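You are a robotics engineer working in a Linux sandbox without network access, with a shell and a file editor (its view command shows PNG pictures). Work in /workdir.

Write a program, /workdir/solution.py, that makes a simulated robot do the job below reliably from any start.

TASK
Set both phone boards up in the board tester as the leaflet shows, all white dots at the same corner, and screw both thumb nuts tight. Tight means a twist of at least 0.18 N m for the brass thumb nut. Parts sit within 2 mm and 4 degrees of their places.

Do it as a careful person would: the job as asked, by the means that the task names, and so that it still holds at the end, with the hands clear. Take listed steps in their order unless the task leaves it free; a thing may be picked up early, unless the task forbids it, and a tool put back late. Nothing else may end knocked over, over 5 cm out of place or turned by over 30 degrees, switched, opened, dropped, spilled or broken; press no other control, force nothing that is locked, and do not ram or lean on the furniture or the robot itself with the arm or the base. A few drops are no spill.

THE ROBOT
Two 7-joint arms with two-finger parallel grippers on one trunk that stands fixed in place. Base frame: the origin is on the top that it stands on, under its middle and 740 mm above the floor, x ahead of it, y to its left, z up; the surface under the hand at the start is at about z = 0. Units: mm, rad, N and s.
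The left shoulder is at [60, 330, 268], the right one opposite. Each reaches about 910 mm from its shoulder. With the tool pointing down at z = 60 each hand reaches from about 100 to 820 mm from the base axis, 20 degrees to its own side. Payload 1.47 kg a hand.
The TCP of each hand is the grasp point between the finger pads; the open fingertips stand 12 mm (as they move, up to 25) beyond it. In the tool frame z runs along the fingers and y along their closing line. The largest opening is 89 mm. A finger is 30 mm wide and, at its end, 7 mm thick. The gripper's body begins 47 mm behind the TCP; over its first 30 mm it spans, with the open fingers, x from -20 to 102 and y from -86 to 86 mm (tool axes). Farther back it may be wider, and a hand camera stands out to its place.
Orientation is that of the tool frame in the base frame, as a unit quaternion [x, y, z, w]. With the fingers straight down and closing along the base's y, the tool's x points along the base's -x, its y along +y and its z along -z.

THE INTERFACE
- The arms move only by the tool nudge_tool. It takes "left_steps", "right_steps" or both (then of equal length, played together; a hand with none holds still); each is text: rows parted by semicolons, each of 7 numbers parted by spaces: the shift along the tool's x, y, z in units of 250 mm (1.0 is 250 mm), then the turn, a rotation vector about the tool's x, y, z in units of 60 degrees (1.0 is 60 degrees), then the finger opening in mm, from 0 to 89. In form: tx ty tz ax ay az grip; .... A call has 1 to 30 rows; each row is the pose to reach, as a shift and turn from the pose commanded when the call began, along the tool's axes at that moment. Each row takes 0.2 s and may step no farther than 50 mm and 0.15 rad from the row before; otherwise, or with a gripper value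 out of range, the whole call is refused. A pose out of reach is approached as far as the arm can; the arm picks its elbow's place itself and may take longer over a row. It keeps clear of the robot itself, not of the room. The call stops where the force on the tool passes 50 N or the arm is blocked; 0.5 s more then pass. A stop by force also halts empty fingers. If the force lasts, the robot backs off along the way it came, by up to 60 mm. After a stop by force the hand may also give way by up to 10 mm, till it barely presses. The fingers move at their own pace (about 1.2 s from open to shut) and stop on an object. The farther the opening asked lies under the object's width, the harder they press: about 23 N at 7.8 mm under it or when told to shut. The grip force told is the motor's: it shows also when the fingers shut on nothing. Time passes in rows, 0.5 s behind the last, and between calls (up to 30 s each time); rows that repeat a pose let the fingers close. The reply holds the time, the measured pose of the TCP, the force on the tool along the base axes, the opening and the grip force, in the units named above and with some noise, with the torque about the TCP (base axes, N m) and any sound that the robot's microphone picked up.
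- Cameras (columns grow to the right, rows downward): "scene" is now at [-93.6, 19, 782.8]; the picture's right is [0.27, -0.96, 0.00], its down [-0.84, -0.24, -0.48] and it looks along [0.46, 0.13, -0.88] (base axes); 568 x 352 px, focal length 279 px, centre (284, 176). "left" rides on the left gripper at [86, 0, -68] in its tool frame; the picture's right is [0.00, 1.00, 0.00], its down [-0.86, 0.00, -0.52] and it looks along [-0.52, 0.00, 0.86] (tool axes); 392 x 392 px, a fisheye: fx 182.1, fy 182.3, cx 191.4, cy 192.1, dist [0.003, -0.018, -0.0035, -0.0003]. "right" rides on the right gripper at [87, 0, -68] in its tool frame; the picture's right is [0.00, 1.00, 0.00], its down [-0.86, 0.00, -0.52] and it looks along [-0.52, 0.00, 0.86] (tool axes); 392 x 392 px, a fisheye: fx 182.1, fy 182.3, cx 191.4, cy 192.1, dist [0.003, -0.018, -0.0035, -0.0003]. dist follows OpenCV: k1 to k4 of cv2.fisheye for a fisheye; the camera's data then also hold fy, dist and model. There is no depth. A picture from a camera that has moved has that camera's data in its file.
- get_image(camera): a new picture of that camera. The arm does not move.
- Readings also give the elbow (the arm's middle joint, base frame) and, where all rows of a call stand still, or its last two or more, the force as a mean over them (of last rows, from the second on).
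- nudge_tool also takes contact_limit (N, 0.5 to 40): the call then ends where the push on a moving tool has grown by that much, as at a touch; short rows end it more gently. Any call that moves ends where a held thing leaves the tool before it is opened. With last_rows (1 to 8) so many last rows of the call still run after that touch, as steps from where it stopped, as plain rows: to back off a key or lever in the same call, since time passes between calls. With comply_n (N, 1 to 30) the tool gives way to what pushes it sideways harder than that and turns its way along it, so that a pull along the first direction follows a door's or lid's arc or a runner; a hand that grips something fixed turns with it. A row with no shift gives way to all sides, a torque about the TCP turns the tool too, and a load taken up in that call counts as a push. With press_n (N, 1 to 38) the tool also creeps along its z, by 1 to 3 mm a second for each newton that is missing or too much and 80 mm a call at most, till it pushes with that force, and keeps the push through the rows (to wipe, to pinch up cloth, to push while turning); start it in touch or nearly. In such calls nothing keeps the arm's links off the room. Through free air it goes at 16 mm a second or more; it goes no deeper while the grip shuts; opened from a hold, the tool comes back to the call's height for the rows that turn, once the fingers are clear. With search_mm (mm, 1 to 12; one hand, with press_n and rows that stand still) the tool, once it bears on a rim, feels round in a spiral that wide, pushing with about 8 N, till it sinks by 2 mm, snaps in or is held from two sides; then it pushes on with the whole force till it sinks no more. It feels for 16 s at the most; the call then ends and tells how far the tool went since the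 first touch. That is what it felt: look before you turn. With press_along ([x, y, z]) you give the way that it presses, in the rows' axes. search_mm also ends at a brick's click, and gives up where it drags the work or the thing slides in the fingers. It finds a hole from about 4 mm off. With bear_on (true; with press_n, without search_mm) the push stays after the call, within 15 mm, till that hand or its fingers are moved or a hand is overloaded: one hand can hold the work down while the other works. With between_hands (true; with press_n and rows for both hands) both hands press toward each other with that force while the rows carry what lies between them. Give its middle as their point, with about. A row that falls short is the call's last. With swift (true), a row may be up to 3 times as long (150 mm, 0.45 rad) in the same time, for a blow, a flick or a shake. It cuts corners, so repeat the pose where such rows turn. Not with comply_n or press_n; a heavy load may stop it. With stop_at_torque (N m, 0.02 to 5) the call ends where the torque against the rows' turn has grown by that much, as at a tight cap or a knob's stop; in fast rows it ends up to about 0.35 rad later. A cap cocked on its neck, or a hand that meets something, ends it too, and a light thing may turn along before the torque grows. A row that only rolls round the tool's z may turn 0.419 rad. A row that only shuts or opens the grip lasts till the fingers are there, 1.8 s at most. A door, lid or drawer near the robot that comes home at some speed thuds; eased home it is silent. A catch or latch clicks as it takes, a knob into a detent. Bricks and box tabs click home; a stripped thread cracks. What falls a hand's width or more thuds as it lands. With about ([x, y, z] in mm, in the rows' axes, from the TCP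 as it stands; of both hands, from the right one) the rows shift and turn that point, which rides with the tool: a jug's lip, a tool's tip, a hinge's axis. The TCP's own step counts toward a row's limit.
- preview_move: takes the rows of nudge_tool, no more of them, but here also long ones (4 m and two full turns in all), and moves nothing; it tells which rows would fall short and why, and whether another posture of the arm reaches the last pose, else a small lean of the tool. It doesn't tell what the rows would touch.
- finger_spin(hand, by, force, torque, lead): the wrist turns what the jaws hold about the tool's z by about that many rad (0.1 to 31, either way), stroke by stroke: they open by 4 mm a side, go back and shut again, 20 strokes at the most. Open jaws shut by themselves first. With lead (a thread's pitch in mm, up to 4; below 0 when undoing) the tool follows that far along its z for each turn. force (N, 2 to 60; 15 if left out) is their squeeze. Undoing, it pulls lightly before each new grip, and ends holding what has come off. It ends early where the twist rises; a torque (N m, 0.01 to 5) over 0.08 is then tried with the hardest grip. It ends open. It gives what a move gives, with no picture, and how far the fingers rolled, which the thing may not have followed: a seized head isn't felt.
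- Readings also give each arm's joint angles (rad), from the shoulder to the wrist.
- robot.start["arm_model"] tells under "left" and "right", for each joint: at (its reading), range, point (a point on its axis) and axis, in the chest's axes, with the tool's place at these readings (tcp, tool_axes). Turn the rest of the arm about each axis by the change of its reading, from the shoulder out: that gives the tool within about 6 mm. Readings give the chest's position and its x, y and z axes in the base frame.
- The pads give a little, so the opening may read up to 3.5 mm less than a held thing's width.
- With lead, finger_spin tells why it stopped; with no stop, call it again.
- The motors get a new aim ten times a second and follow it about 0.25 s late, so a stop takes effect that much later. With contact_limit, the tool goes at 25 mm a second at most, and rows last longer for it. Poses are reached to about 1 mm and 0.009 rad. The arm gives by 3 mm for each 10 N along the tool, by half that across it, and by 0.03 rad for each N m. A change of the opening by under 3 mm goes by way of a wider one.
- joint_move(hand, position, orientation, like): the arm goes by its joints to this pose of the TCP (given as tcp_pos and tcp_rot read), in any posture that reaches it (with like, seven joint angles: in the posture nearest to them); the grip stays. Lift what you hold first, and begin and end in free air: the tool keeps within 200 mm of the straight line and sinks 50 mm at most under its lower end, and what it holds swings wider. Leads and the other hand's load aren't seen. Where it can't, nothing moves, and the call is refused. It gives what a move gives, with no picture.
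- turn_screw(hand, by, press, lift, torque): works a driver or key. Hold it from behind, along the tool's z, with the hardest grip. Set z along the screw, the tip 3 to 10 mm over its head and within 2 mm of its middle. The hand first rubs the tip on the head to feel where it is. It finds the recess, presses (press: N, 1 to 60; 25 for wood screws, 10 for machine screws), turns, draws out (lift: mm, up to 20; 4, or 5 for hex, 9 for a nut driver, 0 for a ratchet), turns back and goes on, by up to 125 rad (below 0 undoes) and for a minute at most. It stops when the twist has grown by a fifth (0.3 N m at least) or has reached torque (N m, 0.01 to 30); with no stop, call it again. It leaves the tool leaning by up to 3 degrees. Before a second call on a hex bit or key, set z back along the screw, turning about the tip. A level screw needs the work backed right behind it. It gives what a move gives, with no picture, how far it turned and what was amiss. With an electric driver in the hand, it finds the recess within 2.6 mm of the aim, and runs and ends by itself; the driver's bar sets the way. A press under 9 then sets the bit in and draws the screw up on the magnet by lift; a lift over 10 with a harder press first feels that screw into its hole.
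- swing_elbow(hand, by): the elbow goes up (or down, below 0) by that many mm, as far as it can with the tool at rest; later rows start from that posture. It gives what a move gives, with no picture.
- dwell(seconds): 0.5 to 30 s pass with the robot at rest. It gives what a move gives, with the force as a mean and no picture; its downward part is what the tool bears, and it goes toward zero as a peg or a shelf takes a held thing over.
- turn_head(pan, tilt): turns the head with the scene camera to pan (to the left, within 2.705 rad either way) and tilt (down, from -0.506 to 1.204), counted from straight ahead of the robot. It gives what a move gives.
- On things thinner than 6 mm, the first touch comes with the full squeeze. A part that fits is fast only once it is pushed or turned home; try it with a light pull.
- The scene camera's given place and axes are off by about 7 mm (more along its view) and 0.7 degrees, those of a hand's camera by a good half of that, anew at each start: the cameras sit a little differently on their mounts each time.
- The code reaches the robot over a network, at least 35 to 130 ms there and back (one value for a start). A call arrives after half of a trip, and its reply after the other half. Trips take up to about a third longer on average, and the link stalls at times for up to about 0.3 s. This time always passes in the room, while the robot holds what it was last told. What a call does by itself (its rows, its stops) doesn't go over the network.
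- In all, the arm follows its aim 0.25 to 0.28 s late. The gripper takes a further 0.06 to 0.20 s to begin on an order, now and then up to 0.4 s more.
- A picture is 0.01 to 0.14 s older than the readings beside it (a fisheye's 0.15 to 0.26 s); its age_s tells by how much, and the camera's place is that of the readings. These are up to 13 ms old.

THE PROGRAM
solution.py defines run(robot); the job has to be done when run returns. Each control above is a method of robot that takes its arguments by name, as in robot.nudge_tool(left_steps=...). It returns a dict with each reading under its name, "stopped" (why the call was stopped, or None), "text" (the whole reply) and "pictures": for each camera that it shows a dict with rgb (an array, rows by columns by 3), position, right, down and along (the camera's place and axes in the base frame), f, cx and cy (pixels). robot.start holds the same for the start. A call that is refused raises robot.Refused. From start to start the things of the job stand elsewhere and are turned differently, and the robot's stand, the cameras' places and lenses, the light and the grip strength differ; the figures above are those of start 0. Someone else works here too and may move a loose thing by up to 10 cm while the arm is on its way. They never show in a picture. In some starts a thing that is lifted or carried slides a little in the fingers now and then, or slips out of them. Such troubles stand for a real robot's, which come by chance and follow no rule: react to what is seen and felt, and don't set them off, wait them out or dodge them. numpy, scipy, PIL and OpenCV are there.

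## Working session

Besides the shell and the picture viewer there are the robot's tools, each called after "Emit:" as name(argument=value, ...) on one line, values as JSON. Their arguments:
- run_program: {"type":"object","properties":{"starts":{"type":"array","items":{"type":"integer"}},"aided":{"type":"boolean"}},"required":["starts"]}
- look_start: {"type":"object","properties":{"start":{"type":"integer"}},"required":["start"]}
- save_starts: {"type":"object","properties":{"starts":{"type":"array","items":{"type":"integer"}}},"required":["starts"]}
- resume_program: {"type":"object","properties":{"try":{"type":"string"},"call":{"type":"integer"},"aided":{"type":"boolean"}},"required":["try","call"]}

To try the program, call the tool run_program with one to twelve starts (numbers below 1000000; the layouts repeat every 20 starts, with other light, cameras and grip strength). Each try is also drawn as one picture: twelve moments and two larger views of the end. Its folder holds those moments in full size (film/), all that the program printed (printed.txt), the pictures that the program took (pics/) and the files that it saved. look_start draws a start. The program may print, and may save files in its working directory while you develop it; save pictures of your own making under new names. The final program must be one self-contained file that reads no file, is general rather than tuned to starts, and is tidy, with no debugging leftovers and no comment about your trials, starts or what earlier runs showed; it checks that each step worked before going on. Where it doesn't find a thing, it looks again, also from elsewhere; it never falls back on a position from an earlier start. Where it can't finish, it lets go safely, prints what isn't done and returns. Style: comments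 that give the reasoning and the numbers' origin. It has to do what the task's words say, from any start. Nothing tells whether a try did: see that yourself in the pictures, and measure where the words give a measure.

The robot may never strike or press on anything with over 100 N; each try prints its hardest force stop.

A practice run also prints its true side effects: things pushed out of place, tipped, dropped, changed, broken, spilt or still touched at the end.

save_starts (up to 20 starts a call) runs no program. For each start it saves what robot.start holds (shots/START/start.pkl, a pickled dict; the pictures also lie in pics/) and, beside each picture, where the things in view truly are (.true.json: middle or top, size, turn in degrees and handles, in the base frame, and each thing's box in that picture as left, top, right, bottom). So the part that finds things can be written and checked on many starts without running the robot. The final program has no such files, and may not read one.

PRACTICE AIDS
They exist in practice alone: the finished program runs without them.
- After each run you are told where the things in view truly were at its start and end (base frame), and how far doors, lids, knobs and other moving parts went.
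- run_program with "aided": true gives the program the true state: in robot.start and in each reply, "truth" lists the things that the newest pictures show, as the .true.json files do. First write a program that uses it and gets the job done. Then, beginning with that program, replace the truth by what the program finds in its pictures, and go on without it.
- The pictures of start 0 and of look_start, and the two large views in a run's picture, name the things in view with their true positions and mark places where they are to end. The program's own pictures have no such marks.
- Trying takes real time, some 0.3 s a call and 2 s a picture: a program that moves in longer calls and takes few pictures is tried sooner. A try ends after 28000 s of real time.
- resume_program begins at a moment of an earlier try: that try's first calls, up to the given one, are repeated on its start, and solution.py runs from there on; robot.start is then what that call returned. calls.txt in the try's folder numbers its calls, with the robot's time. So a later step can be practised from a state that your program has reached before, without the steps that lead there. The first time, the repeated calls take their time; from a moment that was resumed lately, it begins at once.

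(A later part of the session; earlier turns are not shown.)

View /workdir/tmp/o.png

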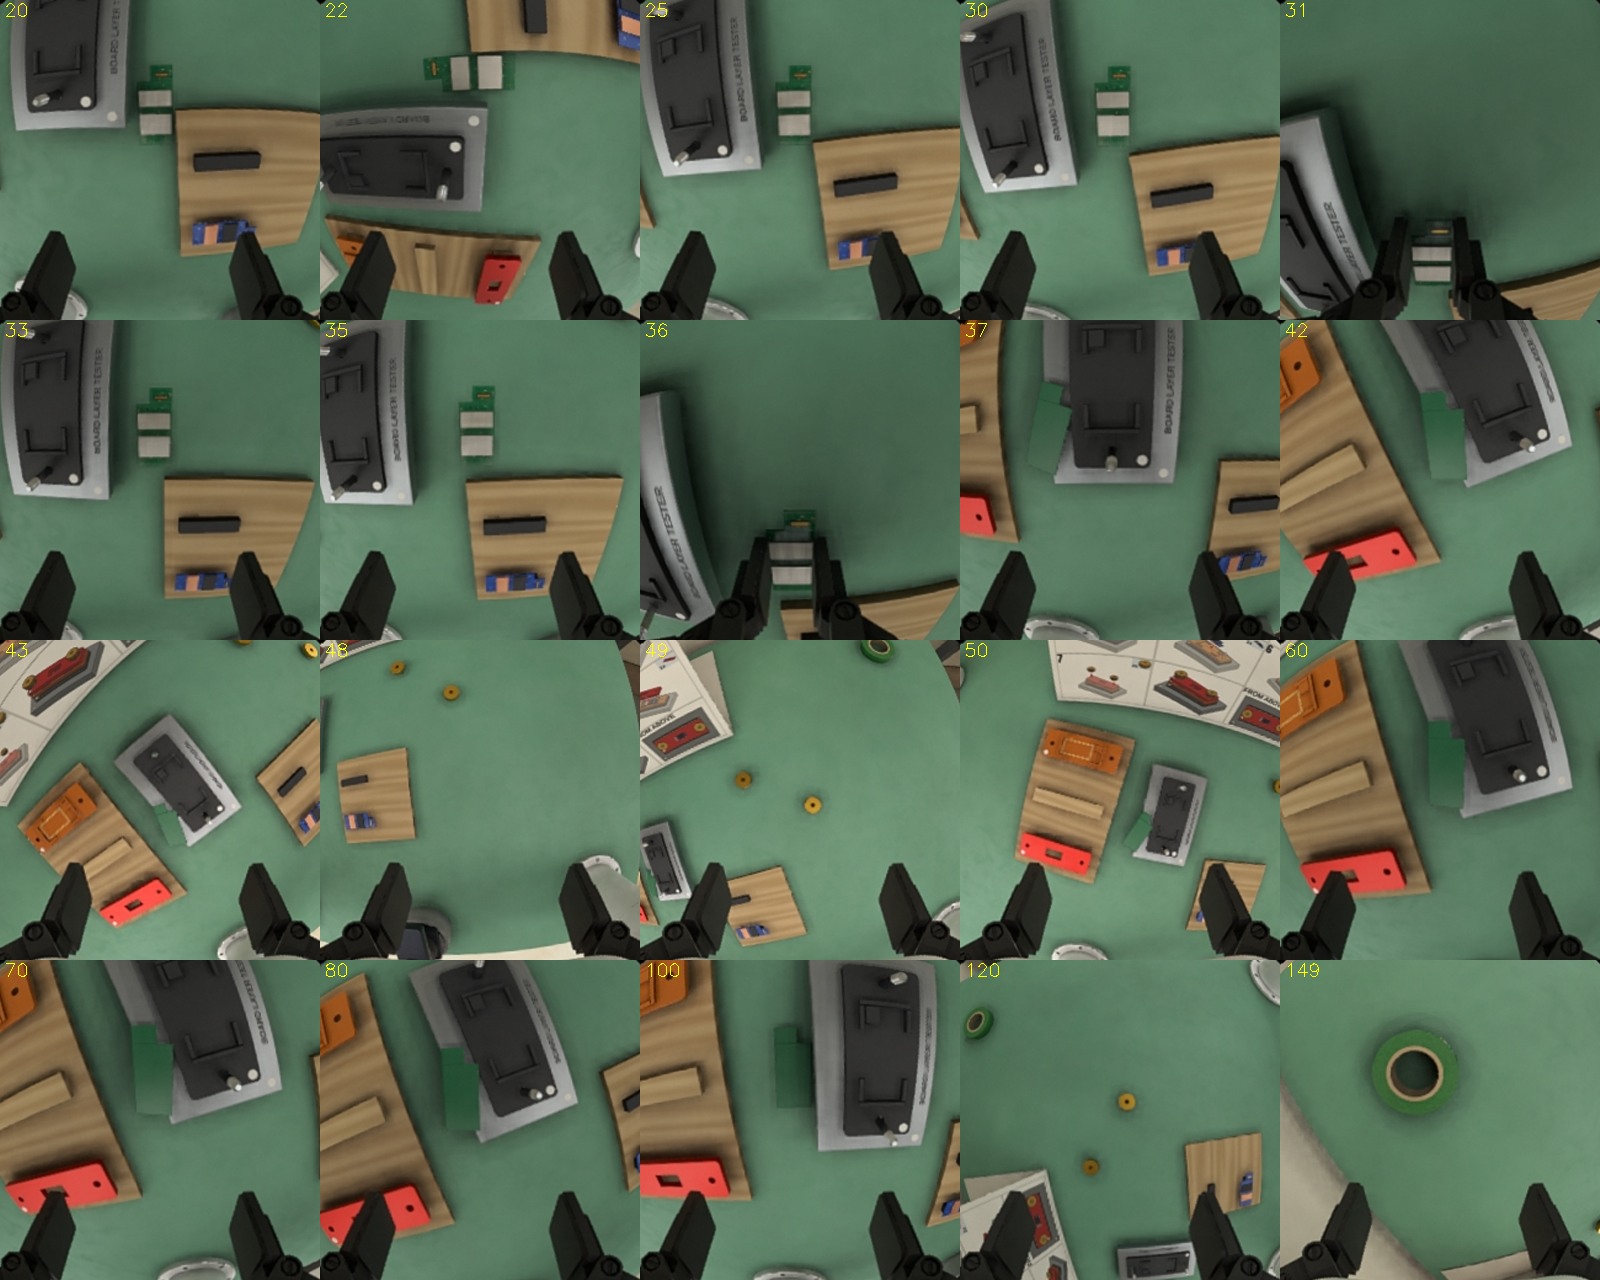

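```bash
cd /workdir; awk '$1>=505' runs/040_start204/printed.txt | grep -E "measure signal board\(u\)|feel|drag|SETBACK|look [0-9]+ left .* (99|100|101)\.[0-9]\]|grip [0-9.]+ gap [0-9.]+ force [1-9]" | sed -E 's/ rot \[[^]]*\]//; s/ j7.*//; s/measure signal board/m/' | cut -c1-150 | head -120
```

```text
 505.4 #520 look 37 left [305.8 214.9 100.5] yaw -5.2 lean [ 0.  -0.2]
 505.4 SETBACK the signal board is not where it was seen
 541.6 #548 look 42 left [328.6 286.6 99.7] yaw -30.3 lean [-0.1 -0.1]
 541.6    m(u) [388.78 248.95 -31.89] yaw -12.80 tilt 66.3 q 0.90 n 36 TRUE [372.0, 251.0] yaw -25.0 tilt 168 z [16.0, 28.0] 
 541.6    m(u) [390.32 247.91 -33.65] yaw -7.99 tilt 70.6 q 0.85 n 34 TRUE [372.0, 251.0] yaw -25.0 tilt 168 z [16.0, 28.0] 
 541.6    m(u) [373.13 258.77 -54.83] yaw 157.31 tilt 21.7 q 0.68 n 49 TRUE [372.0, 251.0] yaw -25.0 tilt 168 z [16.0, 28.0] 
 541.6 SETBACK the signal board is not where it was seen
 582.4    m(u) [646.73 -286.32 -92.96] yaw -151.73 tilt 77.4 q 0.80 n 33 TRUE [372.0, 251.0] yaw -25.0 tilt 168 z [16.0, 28.0] 
 582.4 SETBACK the signal board is not where it was seen
 631.5 #623 look 52 left [426.2 228.8 100.5] yaw 149.7 lean [ 0.1 -0.2]
 631.5    m(u) [371.08 251.64 23.11] yaw -26.20 tilt 0.0 q 0.84 n 68 TRUE [372.0, 251.0] yaw -25.0 tilt 168 z [16.0, 28.0] 
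 635.6 #629 look 53 left [355.0 259.9 99.8] yaw 153.8 lean [-0.  -0.2]
 635.6    m(u) [371.11 251.47 22.48] yaw -25.42 tilt 0.0 q 0.70 n 105 TRUE [372.0, 251.0] yaw -25.0 tilt 168 z [16.0, 28.0] 
 644.7 #636   feel from [-0.35  0.18 15.54] TOUCH miss [-0.05  0.38  9.34] z 50.5 F [-0.8, 0.2, 0.4] gap 35.3
 644.7 SETBACK the fingers met something on the way to the signal board
 656.8 #648 look 54 left [319.9 277.1 100.4] yaw -25.8 lean [ 0.1 -0.2]
 656.8    m(u) [399.71 247.44 -38.31] yaw 56.21 tilt 88.8 q 0.61 n 42 TRUE [372.0, 251.0] yaw -25.0 tilt 168 z [16.0, 28.0] 
 656.8    m(u) [390.07 241.84 32.63] yaw -26.67 tilt 16.1 q 0.62 n 45 TRUE [372.0, 251.0] yaw -25.0 tilt 168 z [16.0, 28.0] 
 663.0 #655 look 55 left [335.7 268.6 100.6] yaw -26.3 lean [ 2.4 15.9]
 663.0    m(u) [371.12 251.83 20.25] yaw -25.33 tilt 0.0 q 0.68 n 55 TRUE [372.0, 251.0] yaw -25.0 tilt 168 z [16.0, 28.0] 
 668.4 #662 look 56 left [319.6 277.5 99.8] yaw -25.5 lean [-0.1  0.1]
 668.4    m(u) [392.61 249.37 -37.02] yaw -5.66 tilt 70.1 q 0.61 n 42 TRUE [372.0, 251.0] yaw -25.0 tilt 168 z [16.0, 28.0] 
 668.4    m(u) [371.56 251.30 22.32] yaw -25.63 tilt 4.9 q 0.73 n 59 TRUE [372.0, 251.0] yaw -25.0 tilt 168 z [16.0, 28.0] 
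 673.7 #668 look 57 left [385.8 244.3 99.3] yaw -25.4 lean [-0.1  4.9]
 673.7    m(u) [371.29 251.58 22.39] yaw -25.83 tilt 0.0 q 0.54 n 83 TRUE [372.0, 251.0] yaw -25.0 tilt 168 z [16.0, 28.0] 
 682.5 #675   feel from [ 0.48  0.11 15.95] TOUCH miss [ 0.78  0.61 11.35] z 53.9 F [-0.9, -0.4, 1.1] gap 35.6
 682.5 SETBACK the fingers met something on the way to the signal board
 689.3 #686 look 58 left [318.3 277.3 99.8] yaw -25.8 lean [0.  4.5]
 689.3    m(u) [371.77 251.62 21.95] yaw -25.51 tilt 11.0 q 0.73 n 59 TRUE [372.0, 251.0] yaw -25.0 tilt 168 z [16.0, 28.0] 
 694.5 #692 look 59 left [350.6 260.0 101.1] yaw -24.7 lean [7.6 7.8]
 694.5    m(u) [371.30 251.65 21.60] yaw -25.47 tilt 0.0 q 0.65 n 105 TRUE [372.0, 251.0] yaw -25.0 tilt 168 z [16.0, 28.0] 
 703.8 #699   feel from [-0.65  0.38 16.33] TOUCH miss [ 0.25 -0.22 10.33] z 50.6 F [-0.7, 0.5, 0.5] gap 35.2
 703.8 SETBACK the fingers met something on the way to the signal board
 711.0 #710 look 60 left [317.2 275.0 100.6] yaw -24.9 lean [7.8 8. ]
 711.0    m(u) [371.28 251.57 19.54] yaw -25.30 tilt 0.0 q 0.79 n 64 TRUE [372.0, 251.0] yaw -25.0 tilt 168 z [16.0, 28.0] 
 717.2 #716 look 61 left [386.8 244.9 99.7] yaw -25.5 lean [-0.   0.1]
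 717.2    m(u) [371.31 251.64 19.13] yaw -25.43 tilt 0.0 q 0.59 n 91 TRUE [372.0, 251.0] yaw -25.0 tilt 168 z [16.0, 28.0] 
 725.6 #723   feel from [ 0.04  0.44 15.79] TOUCH miss [ 0.54  0.54 15.29] z 53.5 F [-0.2, 0.5, 0.6] gap 35.7
 725.6 SETBACK the fingers met something on the way to the signal board
 732.5 #734 look 62 left [318.8 276.4 100.9] yaw -25.7 lean [0.1 0.1]
 732.5    m(u) [379.83 247.00 24.54] yaw -25.91 tilt 7.1 q 0.60 n 49 TRUE [372.0, 251.0] yaw -25.0 tilt 168 z [16.0, 28.0] 
 737.5 #740 look 63 left [393.1 242.5 101.1] yaw -26.0 lean [-2.2  6.8]
 737.5    m(u) [371.07 251.40 22.79] yaw -25.09 tilt 4.0 q 0.45 n 73 TRUE [372.0, 251.0] yaw -25.0 tilt 168 z [16.0, 28.0] 
 746.8 #747   feel from [ 0.74  0.03 15.29] TOUCH miss [0.14 0.33 8.69] z 54.0 F [0.4, 1.2, 1.0] gap 36.0
 748.4 SETBACK the fingers did not close on the signal board
 755.6 #759 look 64 left [326.0 274.9 99.9] yaw -26.0 lean [-2.   6.5]
 755.6    m(u) [387.06 248.84 -11.59] yaw -16.50 tilt 58.5 q 0.75 n 30 TRUE [372.0, 251.0] yaw -25.0 tilt 168 z [16.0, 28.0] 
 761.7 #765 look 65 left [387.9 257.2 100.3] yaw 0.3 lean [-13.8 -26.8]
 761.7 SETBACK the signal board is not where it was seen
 775.1 #773 look 66 left [315.9 191.4 100.3] yaw 67.6 lean [ 0.1 -0.2]
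 775.1    m(u) [371.09 251.35 22.79] yaw -25.65 tilt 0.0 q 0.86 n 70 TRUE [372.0, 251.0] yaw -25.0 tilt 168 z [16.0, 28.0] 
 782.2 #779 look 67 left [319.6 275.9 100.9] yaw -25.8 lean [-0.3 -0.2]
 782.2    m(u) [387.17 250.44 -16.70] yaw -14.23 tilt 57.4 q 0.78 n 31 TRUE [372.0, 251.0] yaw -25.0 tilt 168 z [16.0, 28.0] 
 788.2 #785 look 68 left [387.5 258.9 100.1] yaw -0.1 lean [-11.5 -26.3]
 788.2    m(u) [342.71 246.32 0.45] yaw -32.38 tilt 5.5 q 0.88 n 36 TRUE [372.0, 251.0] yaw -25.0 tilt 168 z [16.0, 28.0] 
 788.2    m(u) [370.64 250.37 19.88] yaw -27.38 tilt 9.5 q 0.88 n 36 TRUE [372.0, 251.0] yaw -25.0 tilt 168 z [16.0, 28.0] 
 788.2 SETBACK the signal board is not where it was seen
 799.5 #794 look 69 left [469.7 232.7 99.4] yaw 172.4 lean [0.1 0.4]
 799.5    m(u) [371.21 251.76 21.41] yaw -25.61 tilt 0.0 q 0.80 n 65 TRUE [372.0, 251.0] yaw -25.0 tilt 168 z [16.0, 28.0] 
 810.8 #801 look 70 left [319.0 277.5 100.4] yaw -25.5 lean [-0.1 -0.4]
 810.8    m(u) [374.93 249.33 26.00] yaw -25.90 tilt 15.0 q 0.59 n 48 TRUE [372.0, 251.0] yaw -25.0 tilt 168 z [16.0, 28.0] 
 810.8    m(u) [371.25 251.66 21.75] yaw -25.25 tilt 0.0 q 0.68 n 55 TRUE [372.0, 251.0] yaw -25.0 tilt 168 z [16.0, 28.0] 
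 816.1 #806 look 71 left [370.8 253.4 100.1] yaw -25.0 lean [-0.   0.1]
 816.1    m(u) [371.18 251.66 22.51] yaw -25.56 tilt 0.0 q 0.52 n 79 TRUE [372.0, 251.0] yaw -25.0 tilt 168 z [16.0, 28.0] 
 824.6 #813   feel from [ 0.05 -0.36 15.68] TOUCH miss [ 0.85 -0.36 13.28] z 53.7 F [0.3, -0.3, 0.6] gap 36.5
 824.6 SETBACK the fingers met something on the way to the signal board
 831.1 #824 look 72 left [319.4 276.0 99.8] yaw -25.3 lean [ 0.1 -0.2]
 831.1    m(u) [402.57 251.84 -27.40] yaw 70.62 tilt 90.2 q 0.58 n 47 TRUE [372.0, 251.0] yaw -25.0 tilt 168 z [16.0, 28.0] 
 831.1    m(u) [402.61 251.92 -27.43] yaw 70.49 tilt 90.2 q 0.58 n 47 TRUE [372.0, 251.0] yaw -25.0 tilt 168 z [16.0, 28.0] 
 831.1    m(u) [371.25 251.40 22.80] yaw 154.51 tilt 0.0 q 0.70 n 57 TRUE [372.0, 251.0] yaw -25.0 tilt 168 z [16.0, 28.0] 
 839.7 #830 look 73 left [338.3 184.8 101.0] yaw 64.9 lean [0.3 0. ]
 839.7    m(u) [380.78 247.18 25.37] yaw -26.35 tilt 0.0 q 0.53 n 43 TRUE [372.0, 251.0] yaw -25.0 tilt 168 z [16.0, 28.0] 
 839.7    m(u) [370.26 252.20 29.17] yaw -26.30 tilt 19.1 q 0.69 n 56 TRUE [372.0, 251.0] yaw -25.0 tilt 168 z [16.0, 28.0] 
 847.6 #837 look 74 left [320.8 284.7 100.2] yaw -26.7 lean [-18.9   3.2]
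 847.6    m(u) [371.93 252.22 24.58] yaw -24.93 tilt 8.1 q 0.80 n 65 TRUE [372.0, 251.0] yaw -25.0 tilt 168 z [16.0, 28.0] 
 855.3 #843 look 75 left [338.1 186.3 100.1] yaw 64.7 lean [-6.8 -3.9]
 855.3    m(u) [370.98 252.02 24.01] yaw -26.21 tilt 0.0 q 0.75 n 61 TRUE [372.0, 251.0] yaw -25.0 tilt 168 z [16.0, 28.0] 
 859.7 #848 look 76 left [368.9 252.2 99.9] yaw 63.7 lean [ 0.1 -0.2]
 859.7    m(u) [370.69 251.72 23.22] yaw -25.41 tilt 10.6 q 0.77 n 101 TRUE [372.0, 251.0] yaw -25.0 tilt 168 z [16.0, 28.0] 
 869.5 #855   feel from [ 0.23 -0.5  18.5 ] TOUCH miss [0.63 0.3  5.9 ] z 41.0 F [0.9, 0.3, 1.2] gap 72.4
 871.6   grip 54.0 gap 54.6 force 2.0 F [-2.2, 1.2, 4.3] z 44.1
 871.6 SETBACK the fingers did not close on the signal board
 881.1 #868 look 77 left [318.5 278.1 100.1] yaw -26.4 lean [-0.1 -0.1]
 881.1    m(u) [396.83 244.08 -9.90] yaw -2.65 tilt 71.0 q 0.95 n 38 TRUE [374.0, 250.0] yaw -25.0 tilt 168 z [16.0, 28.0] 
 881.1    m(u) [390.28 247.32 0.85] yaw -14.70 tilt 59.5 q 0.82 n 33 TRUE [374.0, 250.0] yaw -25.0 tilt 168 z [16.0, 28.0] 
 887.4 #874 look 78 left [402.3 255.4 100.3] yaw 3.5 lean [-14.4 -27.9]
 887.4    m(u) [339.63 243.44 0.81] yaw -34.00 tilt 0.0 q 0.83 n 34 TRUE [374.0, 250.0] yaw -25.0 tilt 168 z [16.0, 28.0] 
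 887.4    m(u) [371.42 249.40 19.50] yaw -28.26 tilt 9.8 q 0.83 n 34 TRUE [374.0, 250.0] yaw -25.0 tilt 168 z [16.0, 28.0] 
 887.4 SETBACK the signal board is not where it was seen
 901.1 #882 look 79 left [316.1 190.2 100.3] yaw 67.7 lean [-0.1 -0.2]
 901.1    m(u) [372.99 250.53 22.88] yaw -25.61 tilt 14.2 q 0.89 n 72 TRUE [374.0, 250.0] yaw -25.0 tilt 168 z [16.0, 28.0] 
 908.3 #889 look 80 left [318.7 278.5 100.4] yaw -26.1 lean [-6.3 12.5]
 908.3    m(u) [373.63 250.99 20.33] yaw -25.79 tilt 0.0 q 0.91 n 74 TRUE [374.0, 250.0] yaw -25.0 tilt 168 z [16.0, 28.0] 
 913.5 #894 look 81 left [366.5 254.9 101.4] yaw -26.0 lean [-0.1 14.8]
 913.5    m(u) [373.59 251.00 20.85] yaw -25.89 tilt 0.0 q 0.68 n 110 TRUE [374.0, 250.0] yaw -25.0 tilt 168 z [16.0, 28.0] 
 922.5 #901   feel from [ 0.3   0.14 16.65] TOUCH miss [ 0.5   0.04 10.35] z 52.9 F [-1.0, 0.6, 0.4] gap 35.7
 922.5 SETBACK the fingers met something on the way to the signal board
 929.6 #912 look 82 left [321.5 276.9 99.7] yaw -25.6 lean [ 0.5 -0.2]
 929.6    m(u) [386.36 244.34 23.01] yaw -25.62 tilt 0.0 q 0.48 n 39 TRUE [374.0, 250.0] yaw -25.0 tilt 168 z [16.0, 28.0] 
 929.6    m(u) [396.15 239.82 32.72] yaw -25.53 tilt 19.6 q 0.53 n 38 TRUE [374.0, 250.0] yaw -25.0 tilt 168 z [16.0, 28.0] 
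 929.6    m(u) [399.08 245.72 -28.63] yaw 20.87 tilt 81.9 q 0.52 n 42 TRUE [374.0, 250.0] yaw -25.0 tilt 168 z [16.0, 28.0] 
 929.6 SETBACK the signal board is not where it was seen
 944.9 #920 look 83 left [316.0 189.4 101.3] yaw 67.4 lean [ 0.1 -0.2]
 944.9    m(u) [373.22 250.36 22.72] yaw -25.73 tilt 12.9 q 0.88 n 71 TRUE [374.0, 250.0] yaw -25.0 tilt 168 z [16.0, 28.0] 
 952.0 #927 look 84 left [418.6 229.2 100.3] yaw 153.9 lean [  4.5 -12.2]
 952.0    m(u) [373.10 250.75 22.83] yaw -26.13 tilt 0.0 q 0.62 n 50 TRUE [374.0, 250.0] yaw -25.0 tilt 168 z [16.0, 28.0] 
 959.0 #933 look 85 left [338.7 185.4 100.0] yaw 64.0 lean [-0.1 -0.2]
 959.0    m(u) [373.97 250.97 24.54] yaw -26.70 tilt 0.0 q 0.70 n 57 TRUE [374.0, 250.0] yaw -25.0 tilt 168 z [16.0, 28.0] 
 963.9 #938 look 86 left [376.5 258.0 101.0] yaw 63.2 lean [ 0.4 -0. ]
 963.9    m(u) [373.57 251.19 25.04] yaw -25.99 tilt 7.9 q 0.69 n 90 TRUE [374.0, 250.0] yaw -25.0 tilt 168 z [16.0, 28.0] 
 974.0 #945   feel from [-0.26 -0.35 17.24] free miss [0.94 0.25 1.34] z 38.5 F [-0.6, 0.9, 3.1] gap 71.9
 977.9 SETBACK the fingers did not close on the signal board
 986.8 #959 look 87 left [322.7 277.3 100.0] yaw -26.7 lean [ 0.3 -0.2]
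 986.8    m(u) [393.88 266.08 4.43] yaw -4.64 tilt 14.2 q 0.83 n 67 TRUE [393.0, 267.0] yaw -8.0 tilt 180 z [0.0, 3.0] 
 991.3 #966 look 88 left [342.8 270.4 100.3] yaw -4.4 lean [ -1.7 -14.1]
 991.3    m(u) [396.72 264.98 17.06] yaw -6.00 tilt 31.4 q 0.62 n 50 TRUE [393.0, 267.0] yaw -8.0 tilt 180 z [0.0, 3.0] 
 991.3 SETBACK the signal board is not where it was seen
1004.9 #974 look 89 left [315.1 190.5 100.1] yaw 67.4 lean [ 0.4 -0.1]
1004.9    m(u) [392.65 266.45 2.88] yaw -8.55 tilt 0.0 q 0.85 n 69 TRUE [393.0, 267.0] yaw -8.0 tilt 180 z [0.0, 3.0] 
1008.7 #980 look 90 left [381.6 193.1 100.5] yaw 81.7 lean [-0.2  0. ]
```

```bash
cd /workdir && wc -l src/*.py && cat build.sh && ls runs | tail -8
```

```text
   253 src/a_head.py
   444 src/b_vision.py
   250 src/c_arm.py
   970 src/d_job.py
   135 src/dev.py
  2052 total
#!/bin/sh
# ./build.sh [dev [experiment.py]]
cd /workdir
cat src/a_head.py src/b_vision.py src/c_arm.py src/d_job.py > solution.py
[ "$1" = dev ] && cat src/dev.py >> solution.py
[ -n "$2" ] && cat "$2" >> solution.py
python3 -m py_compile solution.py && echo built
036_start102
038_start119
039_start200
039_start201
039_start203
040_start200
040_start203
040_start204
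```

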